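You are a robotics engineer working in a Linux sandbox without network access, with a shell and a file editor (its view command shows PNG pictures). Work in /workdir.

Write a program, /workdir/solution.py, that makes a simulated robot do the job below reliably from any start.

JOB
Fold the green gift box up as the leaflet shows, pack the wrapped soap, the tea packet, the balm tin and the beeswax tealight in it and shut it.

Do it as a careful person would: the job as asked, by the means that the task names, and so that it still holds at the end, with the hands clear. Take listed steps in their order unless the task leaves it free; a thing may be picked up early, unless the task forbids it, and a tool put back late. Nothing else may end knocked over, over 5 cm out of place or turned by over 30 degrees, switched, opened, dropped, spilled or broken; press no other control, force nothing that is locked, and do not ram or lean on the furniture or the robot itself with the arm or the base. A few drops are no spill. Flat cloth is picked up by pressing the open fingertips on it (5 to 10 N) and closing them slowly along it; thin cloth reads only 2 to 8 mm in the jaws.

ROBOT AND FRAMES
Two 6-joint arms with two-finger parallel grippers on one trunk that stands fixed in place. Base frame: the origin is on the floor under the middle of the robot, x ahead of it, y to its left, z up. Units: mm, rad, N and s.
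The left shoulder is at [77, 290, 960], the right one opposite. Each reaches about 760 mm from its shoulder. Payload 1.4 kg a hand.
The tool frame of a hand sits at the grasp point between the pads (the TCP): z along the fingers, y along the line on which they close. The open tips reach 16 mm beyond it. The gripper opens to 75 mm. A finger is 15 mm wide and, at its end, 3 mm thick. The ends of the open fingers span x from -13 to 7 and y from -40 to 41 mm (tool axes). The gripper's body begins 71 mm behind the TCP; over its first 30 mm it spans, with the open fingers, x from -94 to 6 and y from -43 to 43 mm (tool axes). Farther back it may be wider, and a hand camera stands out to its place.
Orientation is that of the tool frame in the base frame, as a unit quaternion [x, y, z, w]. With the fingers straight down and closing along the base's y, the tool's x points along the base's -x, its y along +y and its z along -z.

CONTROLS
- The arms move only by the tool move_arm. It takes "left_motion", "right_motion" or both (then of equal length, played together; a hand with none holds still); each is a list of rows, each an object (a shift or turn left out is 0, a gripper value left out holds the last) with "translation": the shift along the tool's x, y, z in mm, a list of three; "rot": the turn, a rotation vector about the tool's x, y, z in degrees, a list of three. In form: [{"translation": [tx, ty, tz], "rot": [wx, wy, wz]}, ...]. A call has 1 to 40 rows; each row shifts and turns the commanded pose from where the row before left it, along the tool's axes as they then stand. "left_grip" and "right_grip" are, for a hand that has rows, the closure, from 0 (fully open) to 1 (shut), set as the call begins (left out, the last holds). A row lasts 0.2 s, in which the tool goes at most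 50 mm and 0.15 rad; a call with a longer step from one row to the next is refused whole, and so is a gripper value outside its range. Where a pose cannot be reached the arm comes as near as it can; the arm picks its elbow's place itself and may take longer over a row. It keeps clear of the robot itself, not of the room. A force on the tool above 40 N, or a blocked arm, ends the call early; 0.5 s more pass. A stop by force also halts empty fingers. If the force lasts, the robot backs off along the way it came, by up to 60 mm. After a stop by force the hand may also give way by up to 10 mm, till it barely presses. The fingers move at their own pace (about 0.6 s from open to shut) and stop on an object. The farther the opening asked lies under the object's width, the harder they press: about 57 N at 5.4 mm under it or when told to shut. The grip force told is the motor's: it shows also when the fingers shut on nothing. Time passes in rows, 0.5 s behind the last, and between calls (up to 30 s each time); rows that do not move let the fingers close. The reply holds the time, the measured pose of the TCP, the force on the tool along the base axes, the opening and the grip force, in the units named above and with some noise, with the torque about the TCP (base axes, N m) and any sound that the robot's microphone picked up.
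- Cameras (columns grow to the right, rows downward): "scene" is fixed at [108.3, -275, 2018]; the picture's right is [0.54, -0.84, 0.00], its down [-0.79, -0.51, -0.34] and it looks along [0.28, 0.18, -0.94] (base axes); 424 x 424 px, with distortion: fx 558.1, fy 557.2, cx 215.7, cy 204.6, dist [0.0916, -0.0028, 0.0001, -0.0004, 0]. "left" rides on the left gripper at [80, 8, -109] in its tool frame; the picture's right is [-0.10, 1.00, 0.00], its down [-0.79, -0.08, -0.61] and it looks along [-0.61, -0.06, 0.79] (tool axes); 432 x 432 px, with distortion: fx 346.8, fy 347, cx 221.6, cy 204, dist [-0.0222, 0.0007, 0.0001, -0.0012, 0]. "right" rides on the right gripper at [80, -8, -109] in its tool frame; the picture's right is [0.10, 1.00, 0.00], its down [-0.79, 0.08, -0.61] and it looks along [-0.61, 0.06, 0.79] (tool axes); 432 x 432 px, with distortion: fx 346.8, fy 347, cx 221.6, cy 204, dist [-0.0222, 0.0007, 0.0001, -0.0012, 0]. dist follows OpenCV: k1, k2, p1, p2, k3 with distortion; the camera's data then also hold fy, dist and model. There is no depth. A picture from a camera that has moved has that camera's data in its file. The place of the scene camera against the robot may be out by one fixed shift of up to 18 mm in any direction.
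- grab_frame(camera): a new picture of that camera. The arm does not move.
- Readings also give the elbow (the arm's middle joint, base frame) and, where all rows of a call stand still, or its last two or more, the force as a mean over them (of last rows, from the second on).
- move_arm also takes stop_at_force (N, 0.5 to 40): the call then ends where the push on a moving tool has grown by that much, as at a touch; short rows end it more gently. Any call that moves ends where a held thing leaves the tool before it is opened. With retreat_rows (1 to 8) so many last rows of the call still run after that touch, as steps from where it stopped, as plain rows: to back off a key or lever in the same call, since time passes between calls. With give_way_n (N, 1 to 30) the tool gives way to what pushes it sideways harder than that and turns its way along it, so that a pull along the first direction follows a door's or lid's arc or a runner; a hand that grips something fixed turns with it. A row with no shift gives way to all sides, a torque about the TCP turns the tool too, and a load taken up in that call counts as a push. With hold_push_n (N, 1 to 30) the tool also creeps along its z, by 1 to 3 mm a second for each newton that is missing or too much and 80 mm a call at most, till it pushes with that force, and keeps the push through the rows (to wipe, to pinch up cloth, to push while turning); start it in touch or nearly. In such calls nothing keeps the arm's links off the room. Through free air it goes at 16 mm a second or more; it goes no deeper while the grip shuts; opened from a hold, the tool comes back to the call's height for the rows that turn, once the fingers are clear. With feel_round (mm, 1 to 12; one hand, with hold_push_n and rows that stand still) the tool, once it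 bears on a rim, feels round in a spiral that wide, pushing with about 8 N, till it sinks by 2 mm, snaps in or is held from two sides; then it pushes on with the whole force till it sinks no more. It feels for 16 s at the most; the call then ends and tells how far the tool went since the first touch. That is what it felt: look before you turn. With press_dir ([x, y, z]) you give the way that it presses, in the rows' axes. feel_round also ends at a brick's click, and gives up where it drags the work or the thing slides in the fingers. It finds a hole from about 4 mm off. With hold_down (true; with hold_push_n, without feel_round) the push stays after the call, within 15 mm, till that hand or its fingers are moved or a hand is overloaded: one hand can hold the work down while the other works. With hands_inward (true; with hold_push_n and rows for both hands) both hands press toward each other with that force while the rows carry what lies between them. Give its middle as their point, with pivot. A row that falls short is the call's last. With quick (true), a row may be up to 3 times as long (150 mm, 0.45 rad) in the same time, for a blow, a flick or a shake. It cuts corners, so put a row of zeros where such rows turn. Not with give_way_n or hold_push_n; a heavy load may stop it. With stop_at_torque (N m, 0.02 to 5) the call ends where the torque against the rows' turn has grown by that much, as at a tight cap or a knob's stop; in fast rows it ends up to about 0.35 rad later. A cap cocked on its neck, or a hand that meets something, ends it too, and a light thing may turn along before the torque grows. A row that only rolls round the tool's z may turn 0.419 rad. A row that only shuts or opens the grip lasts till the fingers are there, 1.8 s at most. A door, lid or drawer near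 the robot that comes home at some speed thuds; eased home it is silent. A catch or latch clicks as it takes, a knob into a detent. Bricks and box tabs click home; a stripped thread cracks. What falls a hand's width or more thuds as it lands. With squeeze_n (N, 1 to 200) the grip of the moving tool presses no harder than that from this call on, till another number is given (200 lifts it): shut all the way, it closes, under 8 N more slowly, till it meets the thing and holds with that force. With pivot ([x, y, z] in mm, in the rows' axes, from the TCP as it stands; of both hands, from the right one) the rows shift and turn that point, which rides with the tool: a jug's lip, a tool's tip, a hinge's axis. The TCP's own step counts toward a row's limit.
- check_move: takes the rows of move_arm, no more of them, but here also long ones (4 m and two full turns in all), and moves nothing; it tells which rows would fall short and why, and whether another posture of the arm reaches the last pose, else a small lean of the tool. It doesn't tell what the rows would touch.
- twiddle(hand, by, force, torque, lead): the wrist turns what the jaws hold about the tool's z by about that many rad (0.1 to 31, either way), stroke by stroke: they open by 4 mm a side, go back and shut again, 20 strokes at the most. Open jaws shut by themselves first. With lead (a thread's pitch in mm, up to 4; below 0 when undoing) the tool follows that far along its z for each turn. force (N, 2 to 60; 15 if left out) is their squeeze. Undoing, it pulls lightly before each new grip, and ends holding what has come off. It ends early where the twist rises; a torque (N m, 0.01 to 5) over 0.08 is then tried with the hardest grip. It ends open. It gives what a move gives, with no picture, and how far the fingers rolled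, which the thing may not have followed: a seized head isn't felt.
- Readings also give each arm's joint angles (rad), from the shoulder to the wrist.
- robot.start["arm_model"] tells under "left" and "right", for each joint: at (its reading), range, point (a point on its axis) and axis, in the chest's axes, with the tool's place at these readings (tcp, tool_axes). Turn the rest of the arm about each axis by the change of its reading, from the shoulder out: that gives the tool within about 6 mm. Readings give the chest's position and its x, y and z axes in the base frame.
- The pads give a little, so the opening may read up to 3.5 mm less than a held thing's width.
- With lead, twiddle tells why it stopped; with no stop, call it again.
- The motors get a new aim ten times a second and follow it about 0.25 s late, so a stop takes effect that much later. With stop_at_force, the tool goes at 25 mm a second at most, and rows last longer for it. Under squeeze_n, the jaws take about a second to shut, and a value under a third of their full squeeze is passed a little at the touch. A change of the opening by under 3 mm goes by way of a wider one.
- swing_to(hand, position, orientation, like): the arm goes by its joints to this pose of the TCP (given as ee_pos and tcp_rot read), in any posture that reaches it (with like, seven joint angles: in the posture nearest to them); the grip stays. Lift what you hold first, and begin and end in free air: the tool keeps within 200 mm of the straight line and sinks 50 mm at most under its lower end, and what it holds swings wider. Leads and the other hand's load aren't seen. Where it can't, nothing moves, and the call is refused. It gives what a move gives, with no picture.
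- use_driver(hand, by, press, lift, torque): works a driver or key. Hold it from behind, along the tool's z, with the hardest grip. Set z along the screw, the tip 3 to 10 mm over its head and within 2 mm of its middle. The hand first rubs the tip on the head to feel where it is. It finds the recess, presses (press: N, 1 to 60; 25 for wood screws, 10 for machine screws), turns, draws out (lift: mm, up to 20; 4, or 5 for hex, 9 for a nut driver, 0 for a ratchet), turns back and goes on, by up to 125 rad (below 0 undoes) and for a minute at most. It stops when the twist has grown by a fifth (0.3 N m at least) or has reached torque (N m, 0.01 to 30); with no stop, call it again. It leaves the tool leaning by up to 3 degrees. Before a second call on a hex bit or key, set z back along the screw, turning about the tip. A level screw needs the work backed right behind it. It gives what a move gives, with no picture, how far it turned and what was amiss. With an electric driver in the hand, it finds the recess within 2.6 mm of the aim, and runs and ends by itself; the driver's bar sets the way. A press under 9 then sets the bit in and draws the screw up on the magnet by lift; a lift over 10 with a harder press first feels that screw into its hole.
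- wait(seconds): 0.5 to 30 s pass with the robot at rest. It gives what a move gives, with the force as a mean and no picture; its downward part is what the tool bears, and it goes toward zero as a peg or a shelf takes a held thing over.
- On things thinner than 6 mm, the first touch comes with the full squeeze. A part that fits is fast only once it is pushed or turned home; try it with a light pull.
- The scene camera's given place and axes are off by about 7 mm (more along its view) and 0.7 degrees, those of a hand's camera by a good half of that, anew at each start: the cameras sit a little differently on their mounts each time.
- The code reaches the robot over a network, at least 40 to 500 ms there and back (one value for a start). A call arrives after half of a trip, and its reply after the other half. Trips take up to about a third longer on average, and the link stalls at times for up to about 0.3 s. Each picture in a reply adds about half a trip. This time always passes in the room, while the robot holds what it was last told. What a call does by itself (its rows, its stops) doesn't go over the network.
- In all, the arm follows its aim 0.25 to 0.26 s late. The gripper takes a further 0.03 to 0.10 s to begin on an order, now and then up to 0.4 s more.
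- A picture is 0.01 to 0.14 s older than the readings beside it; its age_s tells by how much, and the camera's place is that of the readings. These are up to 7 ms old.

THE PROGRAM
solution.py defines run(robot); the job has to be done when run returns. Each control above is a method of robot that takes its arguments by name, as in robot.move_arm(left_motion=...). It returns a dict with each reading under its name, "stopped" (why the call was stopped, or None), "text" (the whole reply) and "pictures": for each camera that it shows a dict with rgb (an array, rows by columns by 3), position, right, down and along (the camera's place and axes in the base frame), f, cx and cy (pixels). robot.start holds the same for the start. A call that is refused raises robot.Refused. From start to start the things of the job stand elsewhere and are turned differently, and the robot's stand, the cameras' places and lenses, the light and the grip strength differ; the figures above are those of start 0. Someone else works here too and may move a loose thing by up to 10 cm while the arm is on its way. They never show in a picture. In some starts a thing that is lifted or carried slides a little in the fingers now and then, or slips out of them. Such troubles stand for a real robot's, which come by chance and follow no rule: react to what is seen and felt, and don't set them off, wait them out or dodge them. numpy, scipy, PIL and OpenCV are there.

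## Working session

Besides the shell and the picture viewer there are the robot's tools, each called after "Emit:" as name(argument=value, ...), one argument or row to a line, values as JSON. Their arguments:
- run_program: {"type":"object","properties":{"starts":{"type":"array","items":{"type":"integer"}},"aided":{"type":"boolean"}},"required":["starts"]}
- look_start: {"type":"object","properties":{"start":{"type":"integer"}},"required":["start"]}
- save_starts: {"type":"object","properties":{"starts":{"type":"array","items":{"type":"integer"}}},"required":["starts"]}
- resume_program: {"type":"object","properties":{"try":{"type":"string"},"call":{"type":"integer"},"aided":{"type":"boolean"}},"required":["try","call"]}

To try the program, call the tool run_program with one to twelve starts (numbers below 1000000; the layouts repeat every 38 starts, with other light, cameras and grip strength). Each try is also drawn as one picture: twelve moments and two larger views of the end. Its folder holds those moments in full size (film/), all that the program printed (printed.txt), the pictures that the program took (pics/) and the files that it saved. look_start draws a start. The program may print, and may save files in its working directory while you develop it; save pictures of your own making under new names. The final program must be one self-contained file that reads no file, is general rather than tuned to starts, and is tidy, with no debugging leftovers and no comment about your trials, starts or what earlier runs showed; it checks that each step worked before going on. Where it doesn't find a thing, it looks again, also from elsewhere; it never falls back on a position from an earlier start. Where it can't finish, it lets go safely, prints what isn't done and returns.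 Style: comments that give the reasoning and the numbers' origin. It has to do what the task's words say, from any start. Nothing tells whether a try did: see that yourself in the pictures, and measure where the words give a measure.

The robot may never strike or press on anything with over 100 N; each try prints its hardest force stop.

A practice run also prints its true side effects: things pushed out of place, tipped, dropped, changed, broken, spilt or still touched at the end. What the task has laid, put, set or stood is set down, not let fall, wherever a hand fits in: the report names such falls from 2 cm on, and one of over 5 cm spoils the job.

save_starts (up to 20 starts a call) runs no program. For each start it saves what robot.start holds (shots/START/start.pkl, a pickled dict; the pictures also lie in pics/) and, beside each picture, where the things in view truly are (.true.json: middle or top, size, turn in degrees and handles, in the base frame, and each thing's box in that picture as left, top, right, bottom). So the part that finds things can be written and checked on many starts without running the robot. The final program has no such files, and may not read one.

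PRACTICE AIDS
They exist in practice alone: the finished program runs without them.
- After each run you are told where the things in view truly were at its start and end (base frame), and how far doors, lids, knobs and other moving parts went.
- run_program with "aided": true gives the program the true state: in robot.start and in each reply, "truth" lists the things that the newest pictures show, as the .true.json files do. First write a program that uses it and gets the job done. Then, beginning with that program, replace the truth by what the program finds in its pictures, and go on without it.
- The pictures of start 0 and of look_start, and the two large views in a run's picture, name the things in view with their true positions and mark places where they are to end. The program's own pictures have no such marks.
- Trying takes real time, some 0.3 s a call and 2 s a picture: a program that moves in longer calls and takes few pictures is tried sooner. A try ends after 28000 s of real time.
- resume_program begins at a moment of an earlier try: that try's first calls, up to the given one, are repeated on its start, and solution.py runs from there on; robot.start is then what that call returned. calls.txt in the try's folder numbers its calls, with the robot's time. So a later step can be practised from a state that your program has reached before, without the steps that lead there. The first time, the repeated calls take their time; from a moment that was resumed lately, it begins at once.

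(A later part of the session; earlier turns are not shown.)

```bash
cd /workdir; grep -n -B16 "does not go down" /tmp/dry_067_start158.txt | cut -c1-160; cat /tmp/dry.py | head -70
```

```text
77-245   push 90 [ 0.7 -2.1  0.6] | 
78-250   state 248 cpu 20
79-250 plan RollIn front 6 ('right', (-1, 25), ((0, 95, 3.0), 57))
80-256   upright | 
81-258   down 3 N aim 32 tip 54 | 
82-259   down 3 N aim 27 tip 45 | 
83-260   down 3 N aim 23 tip 36 | 
84-261   down 3 N aim 22 tip 30 | 
85-262   down 3 N aim 21 tip 24 | 
86-263   down 6 N aim 21 tip 24 | 
87-264   down 8 N aim 30 tip 33 | 
88-265   down 10 N aim 40 tip 43 | 
89-266   down 13 N aim 49 tip 52 | 
90-267   down 16 N aim 58 tip 61 | 
91-268   down 18 N aim 67 tip 70 | 
92-269   down 18 N aim 67 tip 70 | 
93:270 say Trouble: the inner wall does not go down
# dry run with a perfect robot and perfect sight.  usage: dry.py run[:call] | start N (get_bearings only)
import os;os.environ['OMP_NUM_THREADS']='1'
import sys,glob,pickle,time,json
os.chdir('/tmp')
exec(compile(open('/workdir/solution.py').read(),'solution.py','exec'))
arg=sys.argv[1]
d=pickle.load(open('/workdir/shots/19/start.pkl','rb'));d.update(truth=[],stopped=None,text='');RIG=[];PICS=d['pictures'];HELD={}
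class Fake:
    start=d
    class Refused(Exception): pass
    def move_arm(s,**k):
        rig=RIG[0]
        for h in HANDS:
            if h+'_grip' in k:
                fr=sys._getframe(1);w=0
                while fr:
                    n=fr.f_code.co_qualname
                    if k.get('squeeze_n',200)<50 or k[h+'_grip']==1 and 'squeeze_n' in k: w=max(w,fr.f_locals['width']-1 if n=='carry_gift' else {'FoldEar.perform':2,'Tow.perform':8,'Lever.perform':30}.get(n,0))
                    fr=fr.f_back
                d[h+'_opening']=max(75*(1-k[h+'_grip']),w)
            if h+'_motion' in k:
                p,R=forward(h,rig.arms[h].aim)[:2];d[h+'_ee_pos']=p.tolist();d[h+'_tcp_rot']=Rotation.from_matrix(R).as_quat().tolist()
                assert 0<len(k[h+'_motion'])<=40
                for r in k[h+'_motion']: assert np.linalg.norm(r['translation'])<=50 and np.linalg.norm(r['rot'])*DEG<=0.15
        LOG['rows']=LOG.get('rows',0)+max(len(k.get(h+'_motion',[])) for h in HANDS)
        return d
    def grab_frame(s,camera):
        a=RIG[0].arms[camera];c=RIG[0].cameras[camera];ax=a.read_axes@c.given[1];LOG['pics']=LOG.get('pics',0)+1
        return dict(text='',pictures={camera:dict(PICS[camera],position=a.read_p+a.read_axes@c.given[0],right=ax[:,0],down=ax[:,1],along=ax[:,2])})
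    def swing_to(s,**k): return d
i0=Rig.__init__;r0=dbg_restore
def init(s,r): i0(s,r);RIG.append(s)
Rig.__init__=init
def dbg_restore(robot,S): RIG.append(r0(robot,S));return RIG[0]
def dbg_dump(): open(os.environ.get('OUT','/tmp/lines.txt'),'w').write('\n'.join(LOG['lines']))
if arg!='start':
    import base64,zlib
    run_,_,call=arg.partition(':');St=pickle.load(open(f'/workdir/runs/{run_}/log.pkl','rb'))['states'];S=St[int(call) if call else min(St)]
    RESUME=base64.b64encode(zlib.compress(pickle.dumps(S)));MAX_STEPS=int(sys.argv[2]) if len(sys.argv)>2 else 99
    def measure_box(views,guess,unsure): return guess,np.zeros(20),0.9
    def spot_box(rig,hand,held=()): rig.snap(hand,held);return rig.box
    def dbg_box(*a): pass
    def note_gift(rig,name,views,middle=None,reach=0): return rig.gifts[name]
    def confirm_gift(rig,hand,gift): trace_gift(rig.snap(hand),gift,rig.box);return gift
    def settle_together(*a): pass
    e0=Overfold.raise_edge
    Overfold.raise_edge=lambda *a:e0(*a) or True
    s0=RollIn.squeeze
    RollIn.squeeze=lambda *a:s0(*a) or True
    MOST_TRIES=3;rest_angle=lambda a:0.62*(a-13)
else:
    def search_box(*a): return Box([396,-121],9),80000
    f0=fit_boxes
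    def fit_boxes(g,reaches,*a,**k): f0(g,reaches[:1],*a,**k);[setattr(x,'errors',np.zeros(18)) for x in RIG[0].arms.values()];return [(g[0][0],None,.9)]
    def seek_gift(*a): pass
run(Fake());print('rows',LOG.get('rows'),'pics',LOG.get('pics'))
```

Emit:
run_program(
  starts=[196,214,215,190,191,206,207,208,209,210,211,212],
  aided=true,
)

```text
start 196: the program crashed; ended at 1289 s after 572 calls; force stops 0; side effects: none; picture: runs/068_start196/film.png
truly, at the start (base frame, mm): green gift box middle [529.0, -220.0, 731.0], turned 33.0 degrees; wrapped soap middle [527.0, 246.0, 739.0], turned -72.0 degrees; green gift box inside top [528.0, -219.0, 733.0], turned 33.0 degrees; tea packet middle [450.0, 125.0, 739.0], turned 156.0 degrees; balm tin middle [652.0, 145.0, 739.0], turned -149.0 degrees; beeswax tealight middle [619.0, 287.0, 738.0], turned -73.0 degrees; green gift box left lid wing middle [344.0, -120.0, 731.0], turned to 0.0 degrees (shut 90.0, open 0.0); mould tube middle [452.0, 470.0, 772.0], turned -90.0 degrees; mould tube middle [452.0, 545.0, 772.0], turned -90.0 degrees; green gift box lid flap middle [384.0, 3.0, 731.0], turned to 0.0 degrees (shut 90.0, open 0.0); green gift box left back ear middle [385.0, -202.0, 731.0], turned to 0.0 degrees (shut 90.0, open 0.0); green gift box lid middle [430.0, -67.0, 731.0], turned to -0.0 degrees (shut 90.0, open 0.0); green gift box back wall middle [478.0, -141.0, 731.0], turned to -0.0 degrees (shut 90.0, open 0.0); mould tube middle [537.0, 470.0, 772.0], turned -90.0 degrees; mould tube middle [537.0, 545.0, 772.0], turned -90.0 degrees; green gift box left side middle [436.0, -281.0, 731.0], turned to 0.0 degrees (shut 90.0, open 0.0)
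truly, at the end (base frame, mm): green gift box middle [486.0, -156.0, 731.0], turned 14.0 degrees; wrapped soap middle [527.0, 246.0, 739.0], turned -72.0 degrees; green gift box inside top [486.0, -155.0, 733.0], turned 14.0 degrees; tea packet middle [392.0, 279.0, 739.0], turned -180.0 degrees; balm tin middle [541.0, 350.0, 739.0], turned -149.0 degrees; beeswax tealight middle [619.0, 287.0, 738.0], turned -73.0 degrees; green gift box lid flap middle [439.0, 33.0, 869.0], turned to 64.0 degrees (shut 90.0, open 0.0); green gift box right lid wing middle [529.0, 2.0, 823.0], turned to 95.9 degrees (shut 90.0, open 0.0); green gift box lid middle [449.0, -7.0, 807.0], turned to 0.5 degrees (shut 90.0, open 0.0); green gift box left lid wing middle [371.0, -37.0, 823.0], turned to 88.2 degrees (shut 90.0, open 0.0); green gift box left back ear middle [413.0, -107.0, 756.0], turned to 90.2 degrees (shut 90.0, open 0.0); green gift box left side middle [402.0, -177.0, 756.0], turned to 90.2 degrees (shut 90.0, open 0.0); green gift box back wall middle [465.0, -71.0, 748.0], turned to 41.5 degrees (shut 90.0, open 0.0); green gift box right back ear middle [528.0, -78.0, 756.0], turned to 90.2 degrees (shut 90.0, open 0.0); green gift box wall top middle [502.0, -220.0, 781.0], turned to 85.0 degrees (shut 90.0, open 0.0); green gift box left front ear middle [446.0, -234.0, 756.0], turned to 89.6 degrees (shut 90.0, open 0.0)
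truly, parts that move: green gift box left lid wing turns from 90 (shut) to 0 (open) degrees: 0 at the start, 0 to 161.8 on the way, 88.2 at the end; green gift box lid flap turns from 90 (shut) to 0 (open) degrees: 0 at the start, 0 to 113.6 on the way, 64 at the end; green gift box left back ear turns from 90 (shut) to 0 (open) degrees: 0 at the start, -74.1 to 161.6 on the way, 90.2 at the end; green gift box lid turns from 90 (shut) to 0 (open) degrees: -0 at the start, -0.3 to 14.1 on the way, 0.5 at the end; green gift box back wall turns from 90 (shut) to 0 (open) degrees: -0 at the start, -3.5 to 90.6 on the way, 41.5 at the end; green gift box left side turns from 90 (shut) to 0 (open) degrees: 0 at the start, 0 to 159.5 on the way, 90.2 at the end; green gift box left front ear turns from 90 (shut) to 0 (open) degrees: -0 at the start, -74.1 to 161.5 on the way, 89.6 at the end; green gift box front wall turns from 90 (shut) to 0 (open) degrees: -0 at the start, -0 to 90.6 on the way, 89.4 at the end
572 end front 89 top 85 inner 94 back 42 flap 64 side+ 89 side- 90 front ear+ 90 front ear- 90 back ear+ 90 back ear- 90 wing+ 96 wing- 88 cpu 77
Traceback (most recent call last):
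  File "solution.py", line 3280, in run
    plain_run(robot)
    ~~~~~~~~~^^^^^^^
  File "solution.py", line 3120, in run
    do_job(rig)
    ~~~~~~^^^^^
  File "solution.py", line 3107, in do_job
    if not advance(rig):
           ~~~~~~~^^^^^
  File "solution.py", line 3302, in advance
    return plain_advance(rig)
  File "solution.py", line 3076, in advance
    fold = next_fold(rig.box, rig.tried)
  File "solution.py", line 3001, in next_fold
    return stand(wing, 158)
  File "solution.py", line 2981, in stand
    return Overfold(box, name, farther(name, angle))
  File "solution.py", line 2091, in __init__
    self.help = holding(hold_spots(box, name), np.vstack([self.box.bent({name: angle}).cloud() for angle in angles]))
                ~~~~~~~^^^^^^^^^^^^^^^^^^^^^^^^^^^^^^^^^^^^^^^^^^^^^^^^^^^^^^^^^^^^^^^^^^^^^^^^^^^^^^^^^^^^^^^^^^^^^^
  File "solution.py", line 1833, in holding
    return Part(ways, costs, keys, 0, cloud, np.minimum(needs, Hold.FORCE), shortlist)
  File "solution.py", line 1784, in __init__
    centres = balls[:, :3] @ np.swapaxes(self.axes, -1, -2) + self.p[..., None, :]
                             ~~~~~~~~~~~^^^^^^^^^^^^^^^^^^^
numpy.exceptions.AxisError: axis2: axis -2 is out of bounds for array of dimension 1

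start 214: the program ran to its end; ended at 1645 s after 804 calls; force stops 1, the hardest at 40 N; side effects: none; picture: runs/068_start214/film.png
truly, at the start (base frame, mm): green gift box middle [518.0, -349.0, 731.0], turned 21.0 degrees; wrapped soap middle [505.0, 42.0, 739.0], turned 160.0 degrees; green gift box inside top [518.0, -347.0, 733.0], turned 21.0 degrees; tea packet middle [566.0, 241.0, 739.0], turned 78.0 degrees; balm tin middle [651.0, 104.0, 739.0], turned -23.0 degrees; beeswax tealight middle [360.0, -8.0, 738.0], turned -40.0 degrees; green gift box left lid wing middle [359.0, -211.0, 731.0], turned to 0.0 degrees (shut 90.0, open 0.0); green gift box left back ear middle [382.0, -301.0, 731.0], turned to 0.0 degrees (shut 90.0, open 0.0); green gift box lid middle [454.0, -178.0, 731.0], turned to 0.0 degrees (shut 90.0, open 0.0); green gift box back wall middle [485.0, -261.0, 731.0], turned to -0.0 degrees (shut 90.0, open 0.0); green gift box left side middle [414.0, -388.0, 731.0], turned to 0.0 degrees (shut 90.0, open 0.0); green gift box lid flap middle [425.0, -100.0, 731.0], turned to 0.0 degrees (shut 90.0, open 0.0); green gift box right lid wing middle [547.0, -140.0, 731.0], turned to 0.0 degrees (shut 90.0, open 0.0); green gift box right back ear middle [589.0, -223.0, 731.0], turned to 0.0 degrees (shut 90.0, open 0.0); mould tube middle [452.0, 320.0, 772.0], turned -90.0 degrees; green gift box left front ear middle [448.0, -477.0, 731.0], turned to -0.0 degrees (shut 90.0, open 0.0)
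truly, at the end (base frame, mm): green gift box middle [392.0, -159.0, 731.0], turned -14.0 degrees; green gift box inside top [392.0, -157.0, 733.0], turned -14.0 degrees; green gift box wall top middle [376.0, -222.0, 780.0], turned to 92.2 degrees (shut 90.0, open 0.0); green gift box front wall middle [375.0, -226.0, 756.0], turned to 89.4 degrees (shut 90.0, open 0.0); green gift box inner wall middle [377.0, -219.0, 756.0], turned to 86.9 degrees (shut 90.0, open 0.0); green gift box lid flap middle [378.0, -214.0, 754.0], turned to 84.3 degrees (shut 90.0, open 0.0); mould tube middle [452.0, 320.0, 772.0], turned -90.0 degrees; mould tube middle [452.0, 395.0, 772.0], turned -90.0 degrees; green gift box right front ear middle [431.0, -237.0, 756.0], turned to 89.6 degrees (shut 90.0, open 0.0); green gift box lid middle [394.0, -152.0, 777.0], turned to 95.3 degrees (shut 90.0, open 0.0); green gift box left side middle [308.0, -137.0, 756.0], turned to 89.8 degrees (shut 90.0, open 0.0); green gift box left lid wing middle [314.0, -134.0, 759.0], turned to 92.1 degrees (shut 90.0, open 0.0); green gift box right lid wing middle [471.0, -174.0, 759.0], turned to 95.2 degrees (shut 90.0, open 0.0); green gift box right side middle [476.0, -180.0, 756.0], turned to 89.8 degrees (shut 90.0, open 0.0); mould tube middle [537.0, 320.0, 772.0], turned -90.0 degrees; mould tube middle [537.0, 395.0, 772.0], turned -90.0 degrees
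truly, parts that move: green gift box left lid wing turns from 90 (shut) to 0 (open) degrees: 0 at the start, 0 to 162.6 on the way, 92.1 at the end; green gift box left back ear turns from 90 (shut) to 0 (open) degrees: 0 at the start, -75.1 to 163 on the way, 89.4 at the end; green gift box lid turns from 90 (shut) to 0 (open) degrees: 0 at the start, -0.2 to 95.4 on the way, 95.3 at the end; green gift box back wall turns from 90 (shut) to 0 (open) degrees: -0 at the start, -5.6 to 90.6 on the way, 87.6 at the end; green gift box left side turns from 90 (shut) to 0 (open) degrees: 0 at the start, 0 to 160 on the way, 89.8 at the end; green gift box lid flap turns from 90 (shut) to 0 (open) degrees: 0 at the start, 0 to 120.1 on the way, 84.3 at the end; green gift box right lid wing turns from 90 (shut) to 0 (open) degrees: 0 at the start, 0 to 170.6 on the way, 95.2 at the end; green gift box right back ear turns from 90 (shut) to 0 (open) degrees: 0 at the start, -73.1 to 162.1 on the way, 89.4 at the end
The box is folded, packed and shut.
804 end front 89 top 92 inner 87 back 88 lid 95 flap 84 side+ 90 side- 90 front ear+ 90 front ear- 90 back ear+ 89 back ear- 89 wing+ 95 wing- 92 cpu 97

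start 215: the program ran to its end; ended at 187 s after 89 calls; force stops 0; side effects: none; picture: runs/068_start215/film.png
truly, at the start (base frame, mm): green gift box middle [547.0, -211.0, 731.0], turned 28.0 degrees; wrapped soap middle [462.0, 228.0, 739.0], turned -86.0 degrees; green gift box inside top [546.0, -209.0, 733.0], turned 28.0 degrees; tea packet middle [555.0, 109.0, 739.0], turned -144.0 degrees; balm tin middle [575.0, 200.0, 739.0], turned 27.0 degrees; beeswax tealight middle [667.0, -5.0, 738.0], turned -14.0 degrees; green gift box left back ear middle [405.0, -182.0, 731.0], turned to 0.0 degrees (shut 90.0, open 0.0); green gift box left lid wing middle [371.0, -96.0, 731.0], turned to 0.0 degrees (shut 90.0, open 0.0); green gift box left side middle [450.0, -264.0, 731.0], turned to 0.0 degrees (shut 90.0, open 0.0); green gift box back wall middle [503.0, -128.0, 731.0], turned to -0.0 degrees (shut 90.0, open 0.0); green gift box lid middle [460.0, -51.0, 731.0], turned to -0.0 degrees (shut 90.0, open 0.0); green gift box left front ear middle [495.0, -347.0, 731.0], turned to -0.0 degrees (shut 90.0, open 0.0); mould tube middle [502.0, 445.0, 772.0], turned -90.0 degrees; green gift box lid flap middle [420.0, 23.0, 731.0], turned to 0.0 degrees (shut 90.0, open 0.0); mould tube middle [502.0, 370.0, 772.0], turned -90.0 degrees; green gift box front wall middle [592.0, -293.0, 731.0], turned to -0.0 degrees (shut 90.0, open 0.0)
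truly, at the end (base frame, mm): green gift box middle [547.0, -211.0, 731.0], turned 28.0 degrees; wrapped soap middle [462.0, 228.0, 739.0], turned -86.0 degrees; green gift box inside top [546.0, -209.0, 733.0], turned 28.0 degrees; tea packet middle [555.0, 109.0, 739.0], turned -144.0 degrees; balm tin middle [575.0, 200.0, 739.0], turned 27.0 degrees; beeswax tealight middle [667.0, -5.0, 738.0], turned -14.0 degrees; mould tube middle [502.0, 370.0, 772.0], turned -90.0 degrees; green gift box left side middle [450.0, -264.0, 731.0], turned to 0.0 degrees (shut 90.0, open 0.0); green gift box left back ear middle [405.0, -182.0, 731.0], turned to 0.0 degrees (shut 90.0, open 0.0); mould tube middle [502.0, 445.0, 772.0], turned -90.0 degrees; green gift box left front ear middle [495.0, -347.0, 731.0], turned to -0.0 degrees (shut 90.0, open 0.0); green gift box left lid wing middle [371.0, -96.0, 731.0], turned to 0.0 degrees (shut 90.0, open 0.0); mould tube middle [587.0, 370.0, 772.0], turned -90.0 degrees; mould tube middle [587.0, 445.0, 772.0], turned -90.0 degrees; green gift box back wall middle [503.0, -128.0, 731.0], turned to -0.0 degrees (shut 90.0, open 0.0); green gift box front wall middle [592.0, -293.0, 731.0], turned to -0.0 degrees (shut 90.0, open 0.0)
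truly, parts that move: green gift box left back ear turns from 90 (shut) to 0 (open) degrees: 0 at the start, 0 to 0 on the way, 0 at the end; green gift box left lid wing turns from 90 (shut) to 0 (open) degrees: 0 at the start, 0 to 0 on the way, 0 at the end; green gift box left side turns from 90 (shut) to 0 (open) degrees: 0 at the start, 0 to 0 on the way, 0 at the end; green gift box back wall turns from 90 (shut) to 0 (open) degrees: -0 at the start, -0 to -0 on the way, -0 at the end; green gift box lid turns from 90 (shut) to 0 (open) degrees: -0 at the start, -0 to -0 on the way, -0 at the end; green gift box left front ear turns from 90 (shut) to 0 (open) degrees: -0 at the start, -0 to -0 on the way, -0 at the end; green gift box lid flap turns from 90 (shut) to 0 (open) degrees: 0 at the start, 0 to 0 on the way, 0 at the end; green gift box front wall turns from 90 (shut) to 0 (open) degrees: -0 at the start, -0 to -0 on the way, -0 at the end
Not done: the tea packet was not found
89 end  cpu 23

start 190: the program ran to its end; ended at 1446 s after 784 calls; force stops 1, the hardest at 40 N; side effects: none; picture: runs/068_start190/film.png
truly, at the start (base frame, mm): green gift box middle [479.0, -285.0, 731.0], turned 0.0 degrees; wrapped soap middle [619.0, 116.0, 739.0], turned 119.0 degrees; green gift box inside top [479.0, -284.0, 733.0], turned 0.0 degrees; tea packet middle [498.0, 197.0, 739.0], turned -25.0 degrees; balm tin middle [387.0, 161.0, 739.0], turned -88.0 degrees; beeswax tealight middle [537.0, 81.0, 738.0], turned -22.0 degrees; mould tube middle [452.0, 445.0, 772.0], turned -90.0 degrees; pouring pan middle [422.0, 650.0, 737.0], turned -90.0 degrees; mould tube middle [452.0, 370.0, 772.0], turned -90.0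 degrees; mould tube middle [537.0, 445.0, 772.0], turned -90.0 degrees; green gift box left back ear middle [368.0, -193.0, 731.0], turned to 0.0 degrees (shut 90.0, open 0.0); green gift box left lid wing middle [378.0, -101.0, 731.0], turned to 0.0 degrees (shut 90.0, open 0.0); wick bar middle [502.0, 650.0, 736.0], turned -90.0 degrees; green gift box left side middle [368.0, -286.0, 731.0], turned to -0.0 degrees (shut 90.0, open 0.0); mould tube middle [537.0, 370.0, 772.0], turned -90.0 degrees; green gift box back wall middle [479.0, -191.0, 731.0], turned to -0.0 degrees (shut 90.0, open 0.0)
truly, at the end (base frame, mm): green gift box left side middle [355.0, -135.0, 756.0], turned to 90.1 degrees (shut 90.0, open 0.0); green gift box left lid wing middle [357.0, -129.0, 759.0], turned to 88.0 degrees (shut 90.0, open 0.0); green gift box wall top middle [457.0, -174.0, 780.0], turned to 94.9 degrees (shut 90.0, open 0.0); green gift box front wall middle [458.0, -177.0, 756.0], turned to 89.5 degrees (shut 90.0, open 0.0); green gift box inner wall middle [456.0, -170.0, 756.0], turned to 85.2 degrees (shut 90.0, open 0.0); green gift box lid flap middle [454.0, -166.0, 754.0], turned to 83.1 degrees (shut 90.0, open 0.0); mould tube middle [537.0, 370.0, 772.0], turned -90.0 degrees; green gift box lid middle [436.0, -104.0, 777.0], turned to 95.3 degrees (shut 90.0, open 0.0); green gift box back wall middle [418.0, -43.0, 756.0], turned to 87.6 degrees (shut 90.0, open 0.0); green gift box right lid wing middle [514.0, -83.0, 759.0], turned to 93.2 degrees (shut 90.0, open 0.0); green gift box right side middle [521.0, -86.0, 756.0], turned to 90.1 degrees (shut 90.0, open 0.0)
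truly, parts that move: green gift box left back ear turns from 90 (shut) to 0 (open) degrees: 0 at the start, -65.2 to 163.1 on the way, 89.4 at the end; green gift box left lid wing turns from 90 (shut) to 0 (open) degrees: 0 at the start, 0 to 158.8 on the way, 88 at the end; green gift box left side turns from 90 (shut) to 0 (open) degrees: -0 at the start, -0 to 158.3 on the way, 90.1 at the end; green gift box back wall turns from 90 (shut) to 0 (open) degrees: -0 at the start, -1.4 to 90.6 on the way, 87.6 at the end; green gift box left front ear turns from 90 (shut) to 0 (open) degrees: -0 at the start, -70.3 to 157.4 on the way, 89.6 at the end; green gift box front wall turns from 90 (shut) to 0 (open) degrees: -0 at the start, -0.5 to 90.7 on the way, 89.5 at the end; green gift box wall top turns from 90 (shut) to 0 (open) degrees: -0 at the start, -0 to 156.5 on the way, 94.9 at the end; green gift box inner wall turns from 90 (shut) to 0 (open) degrees: -0 at the start, -0 to 109.3 on the way, 85.2 at the end
Trouble: stopped in row 5 (left hand): the force on the tool passed its limit at 40 N (the readings are from after the stop)
The box is folded, packed and shut.
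784 end front 90 top 95 inner 85 back 88 lid 95 flap 83 side+ 90 side- 90 front ear+ 90 front ear- 90 back ear+ 89 back ear- 89 wing+ 93 wing- 88 cpu 75

start 191: the program ran to its end; ended at 1463 s after 744 calls; force stops 0; side effects: none; picture: runs/068_start191/film.png
truly, at the start (base frame, mm): green gift box middle [502.0, -273.0, 731.0], turned 8.0 degrees; wrapped soap middle [524.0, 108.0, 739.0], turned -61.0 degrees; green gift box inside top [502.0, -272.0, 733.0], turned 8.0 degrees; tea packet middle [604.0, 319.0, 739.0], turned -101.0 degrees; balm tin middle [389.0, 166.0, 739.0], turned -170.0 degrees; beeswax tealight middle [610.0, 92.0, 738.0], turned -51.0 degrees; mould tube middle [452.0, 495.0, 772.0], turned -90.0 degrees; mould tube middle [452.0, 420.0, 772.0], turned -90.0 degrees; green gift box left lid wing middle [378.0, -103.0, 731.0], turned to 0.0 degrees (shut 90.0, open 0.0); green gift box left back ear middle [380.0, -196.0, 731.0], turned to 0.0 degrees (shut 90.0, open 0.0); green gift box left side middle [392.0, -288.0, 731.0], turned to 0.0 degrees (shut 90.0, open 0.0); green gift box lid middle [478.0, -93.0, 731.0], turned to -0.0 degrees (shut 90.0, open 0.0); green gift box back wall middle [490.0, -181.0, 731.0], turned to -0.0 degrees (shut 90.0, open 0.0); mould tube middle [537.0, 495.0, 772.0], turned -90.0 degrees; mould tube middle [537.0, 420.0, 772.0], turned -90.0 degrees; green gift box lid flap middle [467.0, -10.0, 731.0], turned to 0.0 degrees (shut 90.0, open 0.0)
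truly, at the end (base frame, mm): green gift box middle [380.0, -59.0, 731.0], turned -31.0 degrees; mould tube middle [452.0, 420.0, 772.0], turned -90.0 degrees; green gift box wall top middle [346.0, -116.0, 781.0], turned to 89.5 degrees (shut 90.0, open 0.0); mould tube middle [452.0, 495.0, 772.0], turned -90.0 degrees; green gift box front wall middle [344.0, -119.0, 756.0], turned to 89.4 degrees (shut 90.0, open 0.0); green gift box inner wall middle [348.0, -113.0, 756.0], turned to 89.7 degrees (shut 90.0, open 0.0); green gift box lid flap middle [350.0, -109.0, 754.0], turned to 84.3 degrees (shut 90.0, open 0.0); green gift box left front ear middle [297.0, -86.0, 756.0], turned to 89.6 degrees (shut 90.0, open 0.0); mould tube middle [537.0, 420.0, 772.0], turned -90.0 degrees; green gift box lid middle [384.0, -53.0, 777.0], turned to 95.3 degrees (shut 90.0, open 0.0); green gift box right side middle [454.0, -104.0, 756.0], turned to 90.4 degrees (shut 90.0, open 0.0); mould tube middle [537.0, 495.0, 772.0], turned -90.0 degrees; green gift box left side middle [306.0, -14.0, 756.0], turned to 89.8 degrees (shut 90.0, open 0.0); green gift box left back ear middle [364.0, 28.0, 756.0], turned to 89.4 degrees (shut 90.0, open 0.0); green gift box left lid wing middle [313.0, -13.0, 759.0], turned to 91.4 degrees (shut 90.0, open 0.0); green gift box back wall middle [417.0, 0.0, 756.0], turned to 87.6 degrees (shut 90.0, open 0.0)
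truly, parts that move: green gift box left lid wing turns from 90 (shut) to 0 (open) degrees: 0 at the start, 0 to 162.1 on the way, 91.4 at the end; green gift box left back ear turns from 90 (shut) to 0 (open) degrees: 0 at the start, -45.7 to 162.2 on the way, 89.4 at the end; green gift box left side turns from 90 (shut) to 0 (open) degrees: 0 at the start, 0 to 152.8 on the way, 89.8 at the end; green gift box lid turns from 90 (shut) to 0 (open) degrees: -0 at the start, -0.2 to 95.4 on the way, 95.3 at the end; green gift box back wall turns from 90 (shut) to 0 (open) degrees: -0 at the start, -1.7 to 90.6 on the way, 87.6 at the end; green gift box lid flap turns from 90 (shut) to 0 (open) degrees: 0 at the start, 0 to 119.8 on the way, 84.3 at the end; green gift box left front ear turns from 90 (shut) to 0 (open) degrees: -0 at the start, -52.1 to 161.2 on the way, 89.6 at the end; green gift box front wall turns from 90 (shut) to 0 (open) degrees: -0 at the start, -0 to 90.7 on the way, 89.4 at the end
The box is folded, packed and shut.
744 end front 89 top 90 inner 90 back 88 lid 95 flap 84 side+ 90 side- 90 front ear+ 90 front ear- 90 back ear+ 90 back ear- 89 wing+ 90 wing- 91 cpu 97

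start 206: the program ran to its end; ended at 1304 s after 705 calls; force stops 1, the hardest at 40 N; side effects: none; picture: runs/068_start206/film.png
truly, at the start (base frame, mm): green gift box middle [467.0, -330.0, 731.0], turned -4.0 degrees; wrapped soap middle [488.0, 204.0, 739.0], turned 128.0 degrees; green gift box inside top [467.0, -328.0, 733.0], turned -4.0 degrees; tea packet middle [392.0, 214.0, 739.0], turned -22.0 degrees; balm tin middle [546.0, 13.0, 739.0], turned -135.0 degrees; beeswax tealight middle [354.0, 0.0, 738.0], turned -128.0 degrees; green gift box lid flap middle [484.0, -64.0, 731.0], turned to 0.0 degrees (shut 90.0, open 0.0); green gift box left back ear middle [362.0, -230.0, 731.0], turned to 0.0 degrees (shut 90.0, open 0.0); green gift box left lid wing middle [379.0, -139.0, 731.0], turned to 0.0 degrees (shut 90.0, open 0.0); green gift box left side middle [356.0, -323.0, 731.0], turned to 0.0 degrees (shut 90.0, open 0.0); green gift box lid middle [479.0, -148.0, 731.0], turned to -0.0 degrees (shut 90.0, open 0.0); green gift box back wall middle [473.0, -236.0, 731.0], turned to -0.0 degrees (shut 90.0, open 0.0); mould tube middle [402.0, 370.0, 772.0], turned -90.0 degrees; green gift box left front ear middle [350.0, -418.0, 731.0], turned to -0.0 degrees (shut 90.0, open 0.0); green gift box right lid wing middle [579.0, -151.0, 731.0], turned to 0.0 degrees (shut 90.0, open 0.0); green gift box right back ear middle [584.0, -244.0, 731.0], turned to 0.0 degrees (shut 90.0, open 0.0)
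truly, at the end (base frame, mm): mould tube middle [402.0, 370.0, 772.0], turned -90.0 degrees; mould tube middle [402.0, 445.0, 772.0], turned -90.0 degrees; green gift box wall top middle [399.0, -176.0, 781.0], turned to 87.3 degrees (shut 90.0, open 0.0); green gift box front wall middle [400.0, -180.0, 756.0], turned to 89.4 degrees (shut 90.0, open 0.0); mould tube middle [487.0, 370.0, 772.0], turned -90.0 degrees; green gift box inner wall middle [398.0, -173.0, 757.0], turned to 91.8 degrees (shut 90.0, open 0.0); green gift box left side middle [298.0, -135.0, 756.0], turned to 90.1 degrees (shut 90.0, open 0.0); green gift box lid flap middle [397.0, -168.0, 754.0], turned to 84.3 degrees (shut 90.0, open 0.0); green gift box left lid wing middle [303.0, -128.0, 759.0], turned to 93.6 degrees (shut 90.0, open 0.0); green gift box lid middle [380.0, -106.0, 777.0], turned to 95.3 degrees (shut 90.0, open 0.0); green gift box left back ear middle [308.0, -64.0, 756.0], turned to 89.4 degrees (shut 90.0, open 0.0); green gift box back wall middle [364.0, -45.0, 756.0], turned to 87.6 degrees (shut 90.0, open 0.0); green gift box right lid wing middle [459.0, -87.0, 759.0], turned to 93.3 degrees (shut 90.0, open 0.0); green gift box right side middle [466.0, -90.0, 756.0], turned to 90.1 degrees (shut 90.0, open 0.0)
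truly, parts that move: green gift box lid flap turns from 90 (shut) to 0 (open) degrees: 0 at the start, 0 to 118.3 on the way, 84.3 at the end; green gift box left back ear turns from 90 (shut) to 0 (open) degrees: 0 at the start, -78.4 to 162.5 on the way, 89.4 at the end; green gift box left lid wing turns from 90 (shut) to 0 (open) degrees: 0 at the start, 0 to 167.3 on the way, 93.6 at the end; green gift box left side turns from 90 (shut) to 0 (open) degrees: 0 at the start, 0 to 161 on the way, 90.1 at the end; green gift box lid turns from 90 (shut) to 0 (open) degrees: -0 at the start, -0.2 to 95.4 on the way, 95.3 at the end; green gift box back wall turns from 90 (shut) to 0 (open) degrees: -0 at the start, -6.6 to 90.6 on the way, 87.6 at the end; green gift box left front ear turns from 90 (shut) to 0 (open) degrees: -0 at the start, -78.5 to 161.3 on the way, 89.6 at the end; green gift box right lid wing turns from 90 (shut) to 0 (open) degrees: 0 at the start, 0 to 165 on the way, 93.3 at the end
The box is folded, packed and shut.
705 end front 89 top 87 inner 92 back 88 lid 95 flap 84 side+ 90 side- 90 front ear+ 90 front ear- 90 back ear+ 90 back ear- 89 wing+ 93 wing- 94 cpu 81

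start 207: the program ran to its end; ended at 1201 s after 485 calls; force stops 0; side effects: none; picture: runs/068_start207/film.png
truly, at the start (base frame, mm): green gift box middle [438.0, -136.0, 731.0], turned 10.0 degrees; wrapped soap middle [459.0, 225.0, 739.0], turned 127.0 degrees; green gift box inside top [438.0, -134.0, 733.0], turned 10.0 degrees; tea packet middle [575.0, 287.0, 739.0], turned 163.0 degrees; balm tin middle [363.0, 276.0, 739.0], turned -120.0 degrees; beeswax tealight middle [458.0, 306.0, 738.0], turned -120.0 degrees; green gift box left lid wing middle [306.0, 28.0, 731.0], turned to 0.0 degrees (shut 90.0, open 0.0); green gift box left back ear middle [312.0, -64.0, 731.0], turned to 0.0 degrees (shut 90.0, open 0.0); green gift box lid middle [405.0, 43.0, 731.0], turned to -0.0 degrees (shut 90.0, open 0.0); green gift box left side middle [329.0, -156.0, 731.0], turned to 0.0 degrees (shut 90.0, open 0.0); green gift box back wall middle [421.0, -44.0, 731.0], turned to -0.0 degrees (shut 90.0, open 0.0); green gift box lid flap middle [390.0, 126.0, 731.0], turned to 0.0 degrees (shut 90.0, open 0.0); green gift box left front ear middle [346.0, -249.0, 731.0], turned to -0.0 degrees (shut 90.0, open 0.0); green gift box right lid wing middle [504.0, 64.0, 731.0], turned to 0.0 degrees (shut 90.0, open 0.0); mould tube middle [402.0, 470.0, 772.0], turned -90.0 degrees; green gift box right back ear middle [531.0, -25.0, 731.0], turned to 0.0 degrees (shut 90.0, open 0.0)
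truly, at the end (base frame, mm): green gift box middle [479.0, -166.0, 732.0], turned 29.0 degrees; wrapped soap middle [459.0, 225.0, 739.0], turned 127.0 degrees; green gift box inside top [478.0, -164.0, 733.0], turned 29.0 degrees; tea packet middle [575.0, 287.0, 739.0], turned 163.0 degrees; balm tin middle [363.0, 276.0, 739.0], turned -120.0 degrees; beeswax tealight middle [458.0, 306.0, 738.0], turned -120.0 degrees; mould tube middle [402.0, 470.0, 772.0], turned -90.0 degrees; green gift box left side middle [404.0, -207.0, 756.0], turned to 90.5 degrees (shut 90.0, open 0.0); mould tube middle [487.0, 470.0, 772.0], turned -90.0 degrees; mould tube middle [402.0, 545.0, 772.0], turned -90.0 degrees; green gift box left back ear middle [396.0, -137.0, 756.0], turned to 91.0 degrees (shut 90.0, open 0.0); green gift box wall top middle [511.0, -224.0, 781.0], turned to 85.3 degrees (shut 90.0, open 0.0); green gift box inner wall middle [509.0, -220.0, 757.0], turned to 93.9 degrees (shut 90.0, open 0.0); green gift box front wall middle [513.0, -227.0, 756.0], turned to 89.4 degrees (shut 90.0, open 0.0); mould tube middle [487.0, 545.0, 772.0], turned -90.0 degrees; green gift box lid flap middle [351.0, 68.0, 732.0], turned to 0.4 degrees (shut 90.0, open 0.0)
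truly, parts that move: green gift box left lid wing turns from 90 (shut) to 0 (open) degrees: 0 at the start, 0 to 0.2 on the way, 0.2 at the end; green gift box left back ear turns from 90 (shut) to 0 (open) degrees: 0 at the start, -53.9 to 163 on the way, 91 at the end; green gift box lid turns from 90 (shut) to 0 (open) degrees: -0 at the start, -0.3 to 2.9 on the way, 0 at the end; green gift box left side turns from 90 (shut) to 0 (open) degrees: 0 at the start, 0 to 153.3 on the way, 90.5 at the end; green gift box back wall turns from 90 (shut) to 0 (open) degrees: -0 at the start, -3.9 to 2.5 on the way, -0 at the end; green gift box lid flap turns from 90 (shut) to 0 (open) degrees: 0 at the start, 0 to 0.4 on the way, 0.4 at the end; green gift box left front ear turns from 90 (shut) to 0 (open) degrees: -0 at the start, -48.6 to 161.5 on the way, 89.6 at the end; green gift box right lid wing turns from 90 (shut) to 0 (open) degrees: 0 at the start, 0 to 93.5 on the way, 53.4 at the end
Not done: the wing+ does not stay folded
485 end front 89 top 85 inner 94 side+ 89 side- 90 front ear+ 90 front ear- 90 back ear+ 90 back ear- 91 wing+ 53 cpu 58

start 208: the program ran to its end; ended at 1545 s after 779 calls; force stops 0; side effects: none; picture: runs/068_start208/film.png
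truly, at the start (base frame, mm): green gift box middle [398.0, -283.0, 731.0], turned -7.0 degrees; wrapped soap middle [296.0, 25.0, 739.0], turned 77.0 degrees; green gift box inside top [398.0, -282.0, 733.0], turned -7.0 degrees; tea packet middle [395.0, 101.0, 739.0], turned 116.0 degrees; balm tin middle [393.0, 307.0, 739.0], turned 120.0 degrees; beeswax tealight middle [514.0, 33.0, 738.0], turned -87.0 degrees; green gift box left lid wing middle [320.0, -87.0, 731.0], turned to 0.0 degrees (shut 90.0, open 0.0); green gift box left back ear middle [299.0, -177.0, 731.0], turned to 0.0 degrees (shut 90.0, open 0.0); green gift box lid middle [420.0, -102.0, 731.0], turned to -0.0 degrees (shut 90.0, open 0.0); green gift box back wall middle [409.0, -190.0, 731.0], turned to -0.0 degrees (shut 90.0, open 0.0); green gift box left side middle [287.0, -270.0, 731.0], turned to 0.0 degrees (shut 90.0, open 0.0); green gift box lid flap middle [430.0, -19.0, 731.0], turned to 0.0 degrees (shut 90.0, open 0.0); green gift box right lid wing middle [520.0, -111.0, 731.0], turned to 0.0 degrees (shut 90.0, open 0.0); green gift box right back ear middle [519.0, -204.0, 731.0], turned to 0.0 degrees (shut 90.0, open 0.0); green gift box left front ear middle [276.0, -364.0, 731.0], turned to -0.0 degrees (shut 90.0, open 0.0); green gift box front wall middle [386.0, -376.0, 731.0], turned to -0.0 degrees (shut 90.0, open 0.0)
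truly, at the end (base frame, mm): green gift box middle [388.0, -115.0, 731.0], turned -31.0 degrees; green gift box inside top [389.0, -114.0, 733.0], turned -31.0 degrees; mould tube middle [352.0, 420.0, 772.0], turned -90.0 degrees; green gift box wall top middle [354.0, -172.0, 781.0], turned to 89.7 degrees (shut 90.0, open 0.0); green gift box front wall middle [353.0, -175.0, 756.0], turned to 89.4 degrees (shut 90.0, open 0.0); green gift box inner wall middle [356.0, -169.0, 756.0], turned to 89.5 degrees (shut 90.0, open 0.0); green gift box lid flap middle [359.0, -165.0, 754.0], turned to 84.3 degrees (shut 90.0, open 0.0); green gift box lid middle [392.0, -109.0, 777.0], turned to 95.3 degrees (shut 90.0, open 0.0); green gift box right side middle [462.0, -160.0, 756.0], turned to 91.1 degrees (shut 90.0, open 0.0); green gift box right lid wing middle [461.0, -153.0, 759.0], turned to 91.9 degrees (shut 90.0, open 0.0); wick pin middle [582.0, 403.0, 800.0], turned -90.0 degrees; green gift box left side middle [314.0, -71.0, 756.0], turned to 89.8 degrees (shut 90.0, open 0.0); green gift box left lid wing middle [321.0, -69.0, 759.0], turned to 90.7 degrees (shut 90.0, open 0.0); green gift box back wall middle [425.0, -55.0, 756.0], turned to 87.6 degrees (shut 90.0, open 0.0)
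truly, parts that move: green gift box left lid wing turns from 90 (shut) to 0 (open) degrees: 0 at the start, 0 to 162.5 on the way, 90.7 at the end; green gift box left back ear turns from 90 (shut) to 0 (open) degrees: 0 at the start, -51.1 to 161.8 on the way, 89.4 at the end; green gift box lid turns from 90 (shut) to 0 (open) degrees: -0 at the start, -0.2 to 95.4 on the way, 95.3 at the end; green gift box back wall turns from 90 (shut) to 0 (open) degrees: -0 at the start, -1.5 to 90.7 on the way, 87.6 at the end; green gift box left side turns from 90 (shut) to 0 (open) degrees: 0 at the start, 0 to 152.6 on the way, 89.8 at the end; green gift box lid flap turns from 90 (shut) to 0 (open) degrees: 0 at the start, 0 to 117.6 on the way, 84.3 at the end; green gift box right lid wing turns from 90 (shut) to 0 (open) degrees: 0 at the start, 0 to 167.4 on the way, 91.9 at the end; green gift box right back ear turns from 90 (shut) to 0 (open) degrees: 0 at the start, -73.6 to 165.1 on the way, 89.5 at the end
The box is folded, packed and shut.
779 end front 89 top 90 inner 90 back 88 lid 95 flap 84 side+ 91 side- 90 front ear+ 90 front ear- 90 back ear+ 90 back ear- 89 wing+ 92 wing- 91 cpu 132

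start 209: the program ran to its end; ended at 1591 s after 821 calls; force stops 1, the hardest at 40 N; side effects: none; picture: runs/068_start209/film.png
truly, at the start (base frame, mm): green gift box middle [396.0, -121.0, 731.0], turned 9.0 degrees; wrapped soap middle [287.0, 224.0, 739.0], turned -91.0 degrees; green gift box inside top [395.0, -120.0, 733.0], turned 9.0 degrees; tea packet middle [340.0, 333.0, 739.0], turned -2.0 degrees; balm tin middle [415.0, 407.0, 739.0], turned -110.0 degrees; beeswax tealight middle [462.0, 180.0, 738.0], turned -125.0 degrees; green gift box left lid wing middle [268.0, 46.0, 731.0], turned to 0.0 degrees (shut 90.0, open 0.0); green gift box left back ear middle [272.0, -47.0, 731.0], turned to 0.0 degrees (shut 90.0, open 0.0); green gift box lid middle [367.0, 59.0, 731.0], turned to -0.0 degrees (shut 90.0, open 0.0); green gift box lid flap middle [354.0, 142.0, 731.0], turned to 0.0 degrees (shut 90.0, open 0.0); green gift box back wall middle [381.0, -29.0, 731.0], turned to -0.0 degrees (shut 90.0, open 0.0); green gift box left side middle [286.0, -139.0, 731.0], turned to 0.0 degrees (shut 90.0, open 0.0); green gift box right lid wing middle [466.0, 77.0, 731.0], turned to 0.0 degrees (shut 90.0, open 0.0); green gift box right back ear middle [491.0, -12.0, 731.0], turned to 0.0 degrees (shut 90.0, open 0.0); green gift box left front ear middle [301.0, -232.0, 731.0], turned to -0.0 degrees (shut 90.0, open 0.0); green gift box front wall middle [410.0, -214.0, 731.0], turned to -0.0 degrees (shut 90.0, open 0.0)
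truly, at the end (base frame, mm): green gift box middle [380.0, -89.0, 731.0], turned 2.0 degrees; green gift box left front ear middle [325.0, -156.0, 756.0], turned to 89.6 degrees (shut 90.0, open 0.0); green gift box wall top middle [382.0, -155.0, 780.0], turned to 93.4 degrees (shut 90.0, open 0.0); green gift box front wall middle [382.0, -158.0, 756.0], turned to 89.4 degrees (shut 90.0, open 0.0); green gift box inner wall middle [382.0, -151.0, 756.0], turned to 85.9 degrees (shut 90.0, open 0.0); green gift box lid flap middle [381.0, -146.0, 754.0], turned to 84.1 degrees (shut 90.0, open 0.0); green gift box left side middle [293.0, -91.0, 756.0], turned to 90.2 degrees (shut 90.0, open 0.0); green gift box left lid wing middle [298.0, -86.0, 759.0], turned to 91.4 degrees (shut 90.0, open 0.0); green gift box lid middle [379.0, -82.0, 777.0], turned to 95.3 degrees (shut 90.0, open 0.0); green gift box left back ear middle [319.0, -25.0, 756.0], turned to 89.5 degrees (shut 90.0, open 0.0); green gift box right side middle [466.0, -86.0, 756.0], turned to 90.2 degrees (shut 90.0, open 0.0); green gift box back wall middle [377.0, -19.0, 756.0], turned to 87.6 degrees (shut 90.0, open 0.0)
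truly, parts that move: green gift box left lid wing turns from 90 (shut) to 0 (open) degrees: 0 at the start, 0 to 167.3 on the way, 91.4 at the end; green gift box left back ear turns from 90 (shut) to 0 (open) degrees: 0 at the start, -74.2 to 160.5 on the way, 89.5 at the end; green gift box lid turns from 90 (shut) to 0 (open) degrees: -0 at the start, -0.2 to 95.4 on the way, 95.3 at the end; green gift box lid flap turns from 90 (shut) to 0 (open) degrees: 0 at the start, 0 to 116.1 on the way, 84.1 at the end; green gift box back wall turns from 90 (shut) to 0 (open) degrees: -0 at the start, -5.4 to 90.6 on the way, 87.6 at the end; green gift box left side turns from 90 (shut) to 0 (open) degrees: 0 at the start, 0 to 159.7 on the way, 90.2 at the end; green gift box right lid wing turns from 90 (shut) to 0 (open) degrees: 0 at the start, 0 to 165.9 on the way, 92.1 at the end; green gift box right back ear turns from 90 (shut) to 0 (open) degrees: 0 at the start, -75.5 to 167.1 on the way, 89.5 at the end
Trouble: the robot cut a move short
Trouble: the robot cut a move short
Trouble: the robot cut a move short
The box is folded, packed and shut.
819 end front 89 top 93 inner 86 back 88 lid 95 flap 84 side+ 90 side- 90 front ear+ 90 front ear- 90 back ear+ 90 back ear- 90 wing+ 92 wing- 91 cpu 116

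start 210: the program ran to its end; ended at 1589 s after 734 calls; force stops 0; side effects: none; picture: runs/068_start210/film.png
truly, at the start (base frame, mm): green gift box middle [472.0, -227.0, 731.0], turned -11.0 degrees; wrapped soap middle [449.0, 254.0, 739.0], turned 115.0 degrees; green gift box inside top [472.0, -225.0, 733.0], turned -11.0 degrees; tea packet middle [447.0, 146.0, 739.0], turned -2.0 degrees; balm tin middle [403.0, 63.0, 739.0], turned 4.0 degrees; beeswax tealight middle [584.0, 149.0, 738.0], turned -172.0 degrees; green gift box left side middle [363.0, -206.0, 731.0], turned to -0.0 degrees (shut 90.0, open 0.0); green gift box left back ear middle [380.0, -114.0, 731.0], turned to 0.0 degrees (shut 90.0, open 0.0); green gift box left front ear middle [345.0, -299.0, 731.0], turned to -0.0 degrees (shut 90.0, open 0.0); green gift box back wall middle [489.0, -135.0, 731.0], turned to -0.0 degrees (shut 90.0, open 0.0); green gift box front wall middle [454.0, -319.0, 731.0], turned to -0.0 degrees (shut 90.0, open 0.0); mould tube middle [452.0, 495.0, 772.0], turned -90.0 degrees; mould tube middle [452.0, 420.0, 772.0], turned -90.0 degrees; green gift box left lid wing middle [408.0, -26.0, 731.0], turned to 0.0 degrees (shut 90.0, open 0.0); green gift box wall top middle [449.0, -346.0, 731.0], turned to -0.0 degrees (shut 90.0, open 0.0); green gift box inner wall middle [444.0, -373.0, 731.0], turned to -0.0 degrees (shut 90.0, open 0.0)
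truly, at the end (base frame, mm): mould tube middle [452.0, 420.0, 772.0], turned -90.0 degrees; mould tube middle [452.0, 495.0, 772.0], turned -90.0 degrees; green gift box wall top middle [423.0, -123.0, 780.0], turned to 90.8 degrees (shut 90.0, open 0.0); green gift box front wall middle [422.0, -127.0, 756.0], turned to 89.5 degrees (shut 90.0, open 0.0); green gift box inner wall middle [423.0, -120.0, 756.0], turned to 89.8 degrees (shut 90.0, open 0.0); green gift box lid flap middle [423.0, -115.0, 754.0], turned to 82.8 degrees (shut 90.0, open 0.0); mould tube middle [537.0, 420.0, 772.0], turned -90.0 degrees; green gift box left side middle [340.0, -52.0, 756.0], turned to 90.5 degrees (shut 90.0, open 0.0); green gift box left lid wing middle [346.0, -47.0, 759.0], turned to 93.3 degrees (shut 90.0, open 0.0); mould tube middle [537.0, 495.0, 772.0], turned -90.0 degrees; green gift box lid middle [427.0, -50.0, 777.0], turned to 95.3 degrees (shut 90.0, open 0.0); green gift box right lid wing middle [507.0, -57.0, 759.0], turned to 95.6 degrees (shut 90.0, open 0.0); green gift box right side middle [513.0, -63.0, 756.0], turned to 90.3 degrees (shut 90.0, open 0.0); green gift box back wall middle [431.0, 13.0, 756.0], turned to 87.6 degrees (shut 90.0, open 0.0); wick pin middle [682.0, 403.0, 800.0], turned -90.0 degrees; wick pin middle [682.0, 437.0, 800.0], turned -90.0 degrees
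truly, parts that move: green gift box left side turns from 90 (shut) to 0 (open) degrees: -0 at the start, -0 to 160.3 on the way, 90.5 at the end; green gift box left back ear turns from 90 (shut) to 0 (open) degrees: 0 at the start, -75.8 to 161.6 on the way, 89.5 at the end; green gift box left front ear turns from 90 (shut) to 0 (open) degrees: -0 at the start, -75.9 to 159.3 on the way, 89.6 at the end; green gift box back wall turns from 90 (shut) to 0 (open) degrees: -0 at the start, -3 to 90.5 on the way, 87.6 at the end; green gift box front wall turns from 90 (shut) to 0 (open) degrees: -0 at the start, -0 to 90.6 on the way, 89.5 at the end; green gift box left lid wing turns from 90 (shut) to 0 (open) degrees: 0 at the start, 0 to 162.5 on the way, 93.3 at the end; green gift box wall top turns from 90 (shut) to 0 (open) degrees: -0 at the start, -0 to 152.6 on the way, 90.8 at the end; green gift box inner wall turns from 90 (shut) to 0 (open) degrees: -0 at the start, -0 to 111.1 on the way, 89.8 at the end
The box does not show under the soap, which goes back to where it lay.
The box is folded, packed and shut.
734 end front 90 top 91 inner 90 back 88 lid 95 flap 83 side+ 90 side- 90 front ear+ 90 front ear- 90 back ear+ 90 back ear- 90 wing+ 96 wing- 93 cpu 92

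start 211: the program ran to its end; ended at 1705 s after 763 calls; force stops 0; side effects: none; picture: runs/068_start211/film.png
truly, at the start (base frame, mm): green gift box middle [413.0, -226.0, 731.0], turned 1.0 degrees; wrapped soap middle [337.0, 206.0, 739.0], turned 113.0 degrees; green gift box inside top [413.0, -224.0, 733.0], turned 1.0 degrees; tea packet middle [416.0, 133.0, 739.0], turned 174.0 degrees; balm tin middle [355.0, 332.0, 739.0], turned -72.0 degrees; beeswax tealight middle [313.0, 120.0, 738.0], turned 90.0 degrees; green gift box back wall middle [411.0, -132.0, 731.0], turned to -0.0 degrees (shut 90.0, open 0.0); green gift box left back ear middle [300.0, -134.0, 731.0], turned to 0.0 degrees (shut 90.0, open 0.0); green gift box left side middle [302.0, -228.0, 731.0], turned to 0.0 degrees (shut 90.0, open 0.0); green gift box lid middle [410.0, -43.0, 731.0], turned to -0.0 degrees (shut 90.0, open 0.0); green gift box left lid wing middle [309.0, -42.0, 731.0], turned to 0.0 degrees (shut 90.0, open 0.0); green gift box right back ear middle [522.0, -131.0, 731.0], turned to 0.0 degrees (shut 90.0, open 0.0); green gift box right side middle [524.0, -224.0, 731.0], turned to 0.0 degrees (shut 90.0, open 0.0); green gift box right lid wing middle [510.0, -39.0, 731.0], turned to 0.0 degrees (shut 90.0, open 0.0); green gift box front wall middle [414.0, -320.0, 731.0], turned to -0.0 degrees (shut 90.0, open 0.0); green gift box left front ear middle [303.0, -323.0, 731.0], turned to -0.0 degrees (shut 90.0, open 0.0)
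truly, at the end (base frame, mm): green gift box inside top [385.0, -114.0, 733.0], turned 10.0 degrees; mould tube middle [437.0, 420.0, 772.0], turned -90.0 degrees; mould tube middle [352.0, 495.0, 772.0], turned -90.0 degrees; green gift box wall top middle [397.0, -180.0, 781.0], turned to 86.1 degrees (shut 90.0, open 0.0); green gift box front wall middle [398.0, -184.0, 756.0], turned to 89.4 degrees (shut 90.0, open 0.0); green gift box inner wall middle [397.0, -177.0, 757.0], turned to 93.2 degrees (shut 90.0, open 0.0); green gift box lid flap middle [396.0, -172.0, 754.0], turned to 84.2 degrees (shut 90.0, open 0.0); mould tube middle [437.0, 495.0, 772.0], turned -90.0 degrees; green gift box left side middle [300.0, -131.0, 756.0], turned to 89.8 degrees (shut 90.0, open 0.0); green gift box left lid wing middle [304.0, -125.0, 759.0], turned to 91.7 degrees (shut 90.0, open 0.0); green gift box lid middle [384.0, -109.0, 777.0], turned to 95.3 degrees (shut 90.0, open 0.0); wick pin middle [582.0, 403.0, 800.0], turned -90.0 degrees; wick pin middle [582.0, 437.0, 800.0], turned -90.0 degrees; wick pin middle [582.0, 471.0, 800.0], turned -90.0 degrees; green gift box left back ear middle [315.0, -61.0, 756.0], turned to 89.4 degrees (shut 90.0, open 0.0); green gift box right lid wing middle [462.0, -96.0, 759.0], turned to 98.3 degrees (shut 90.0, open 0.0)
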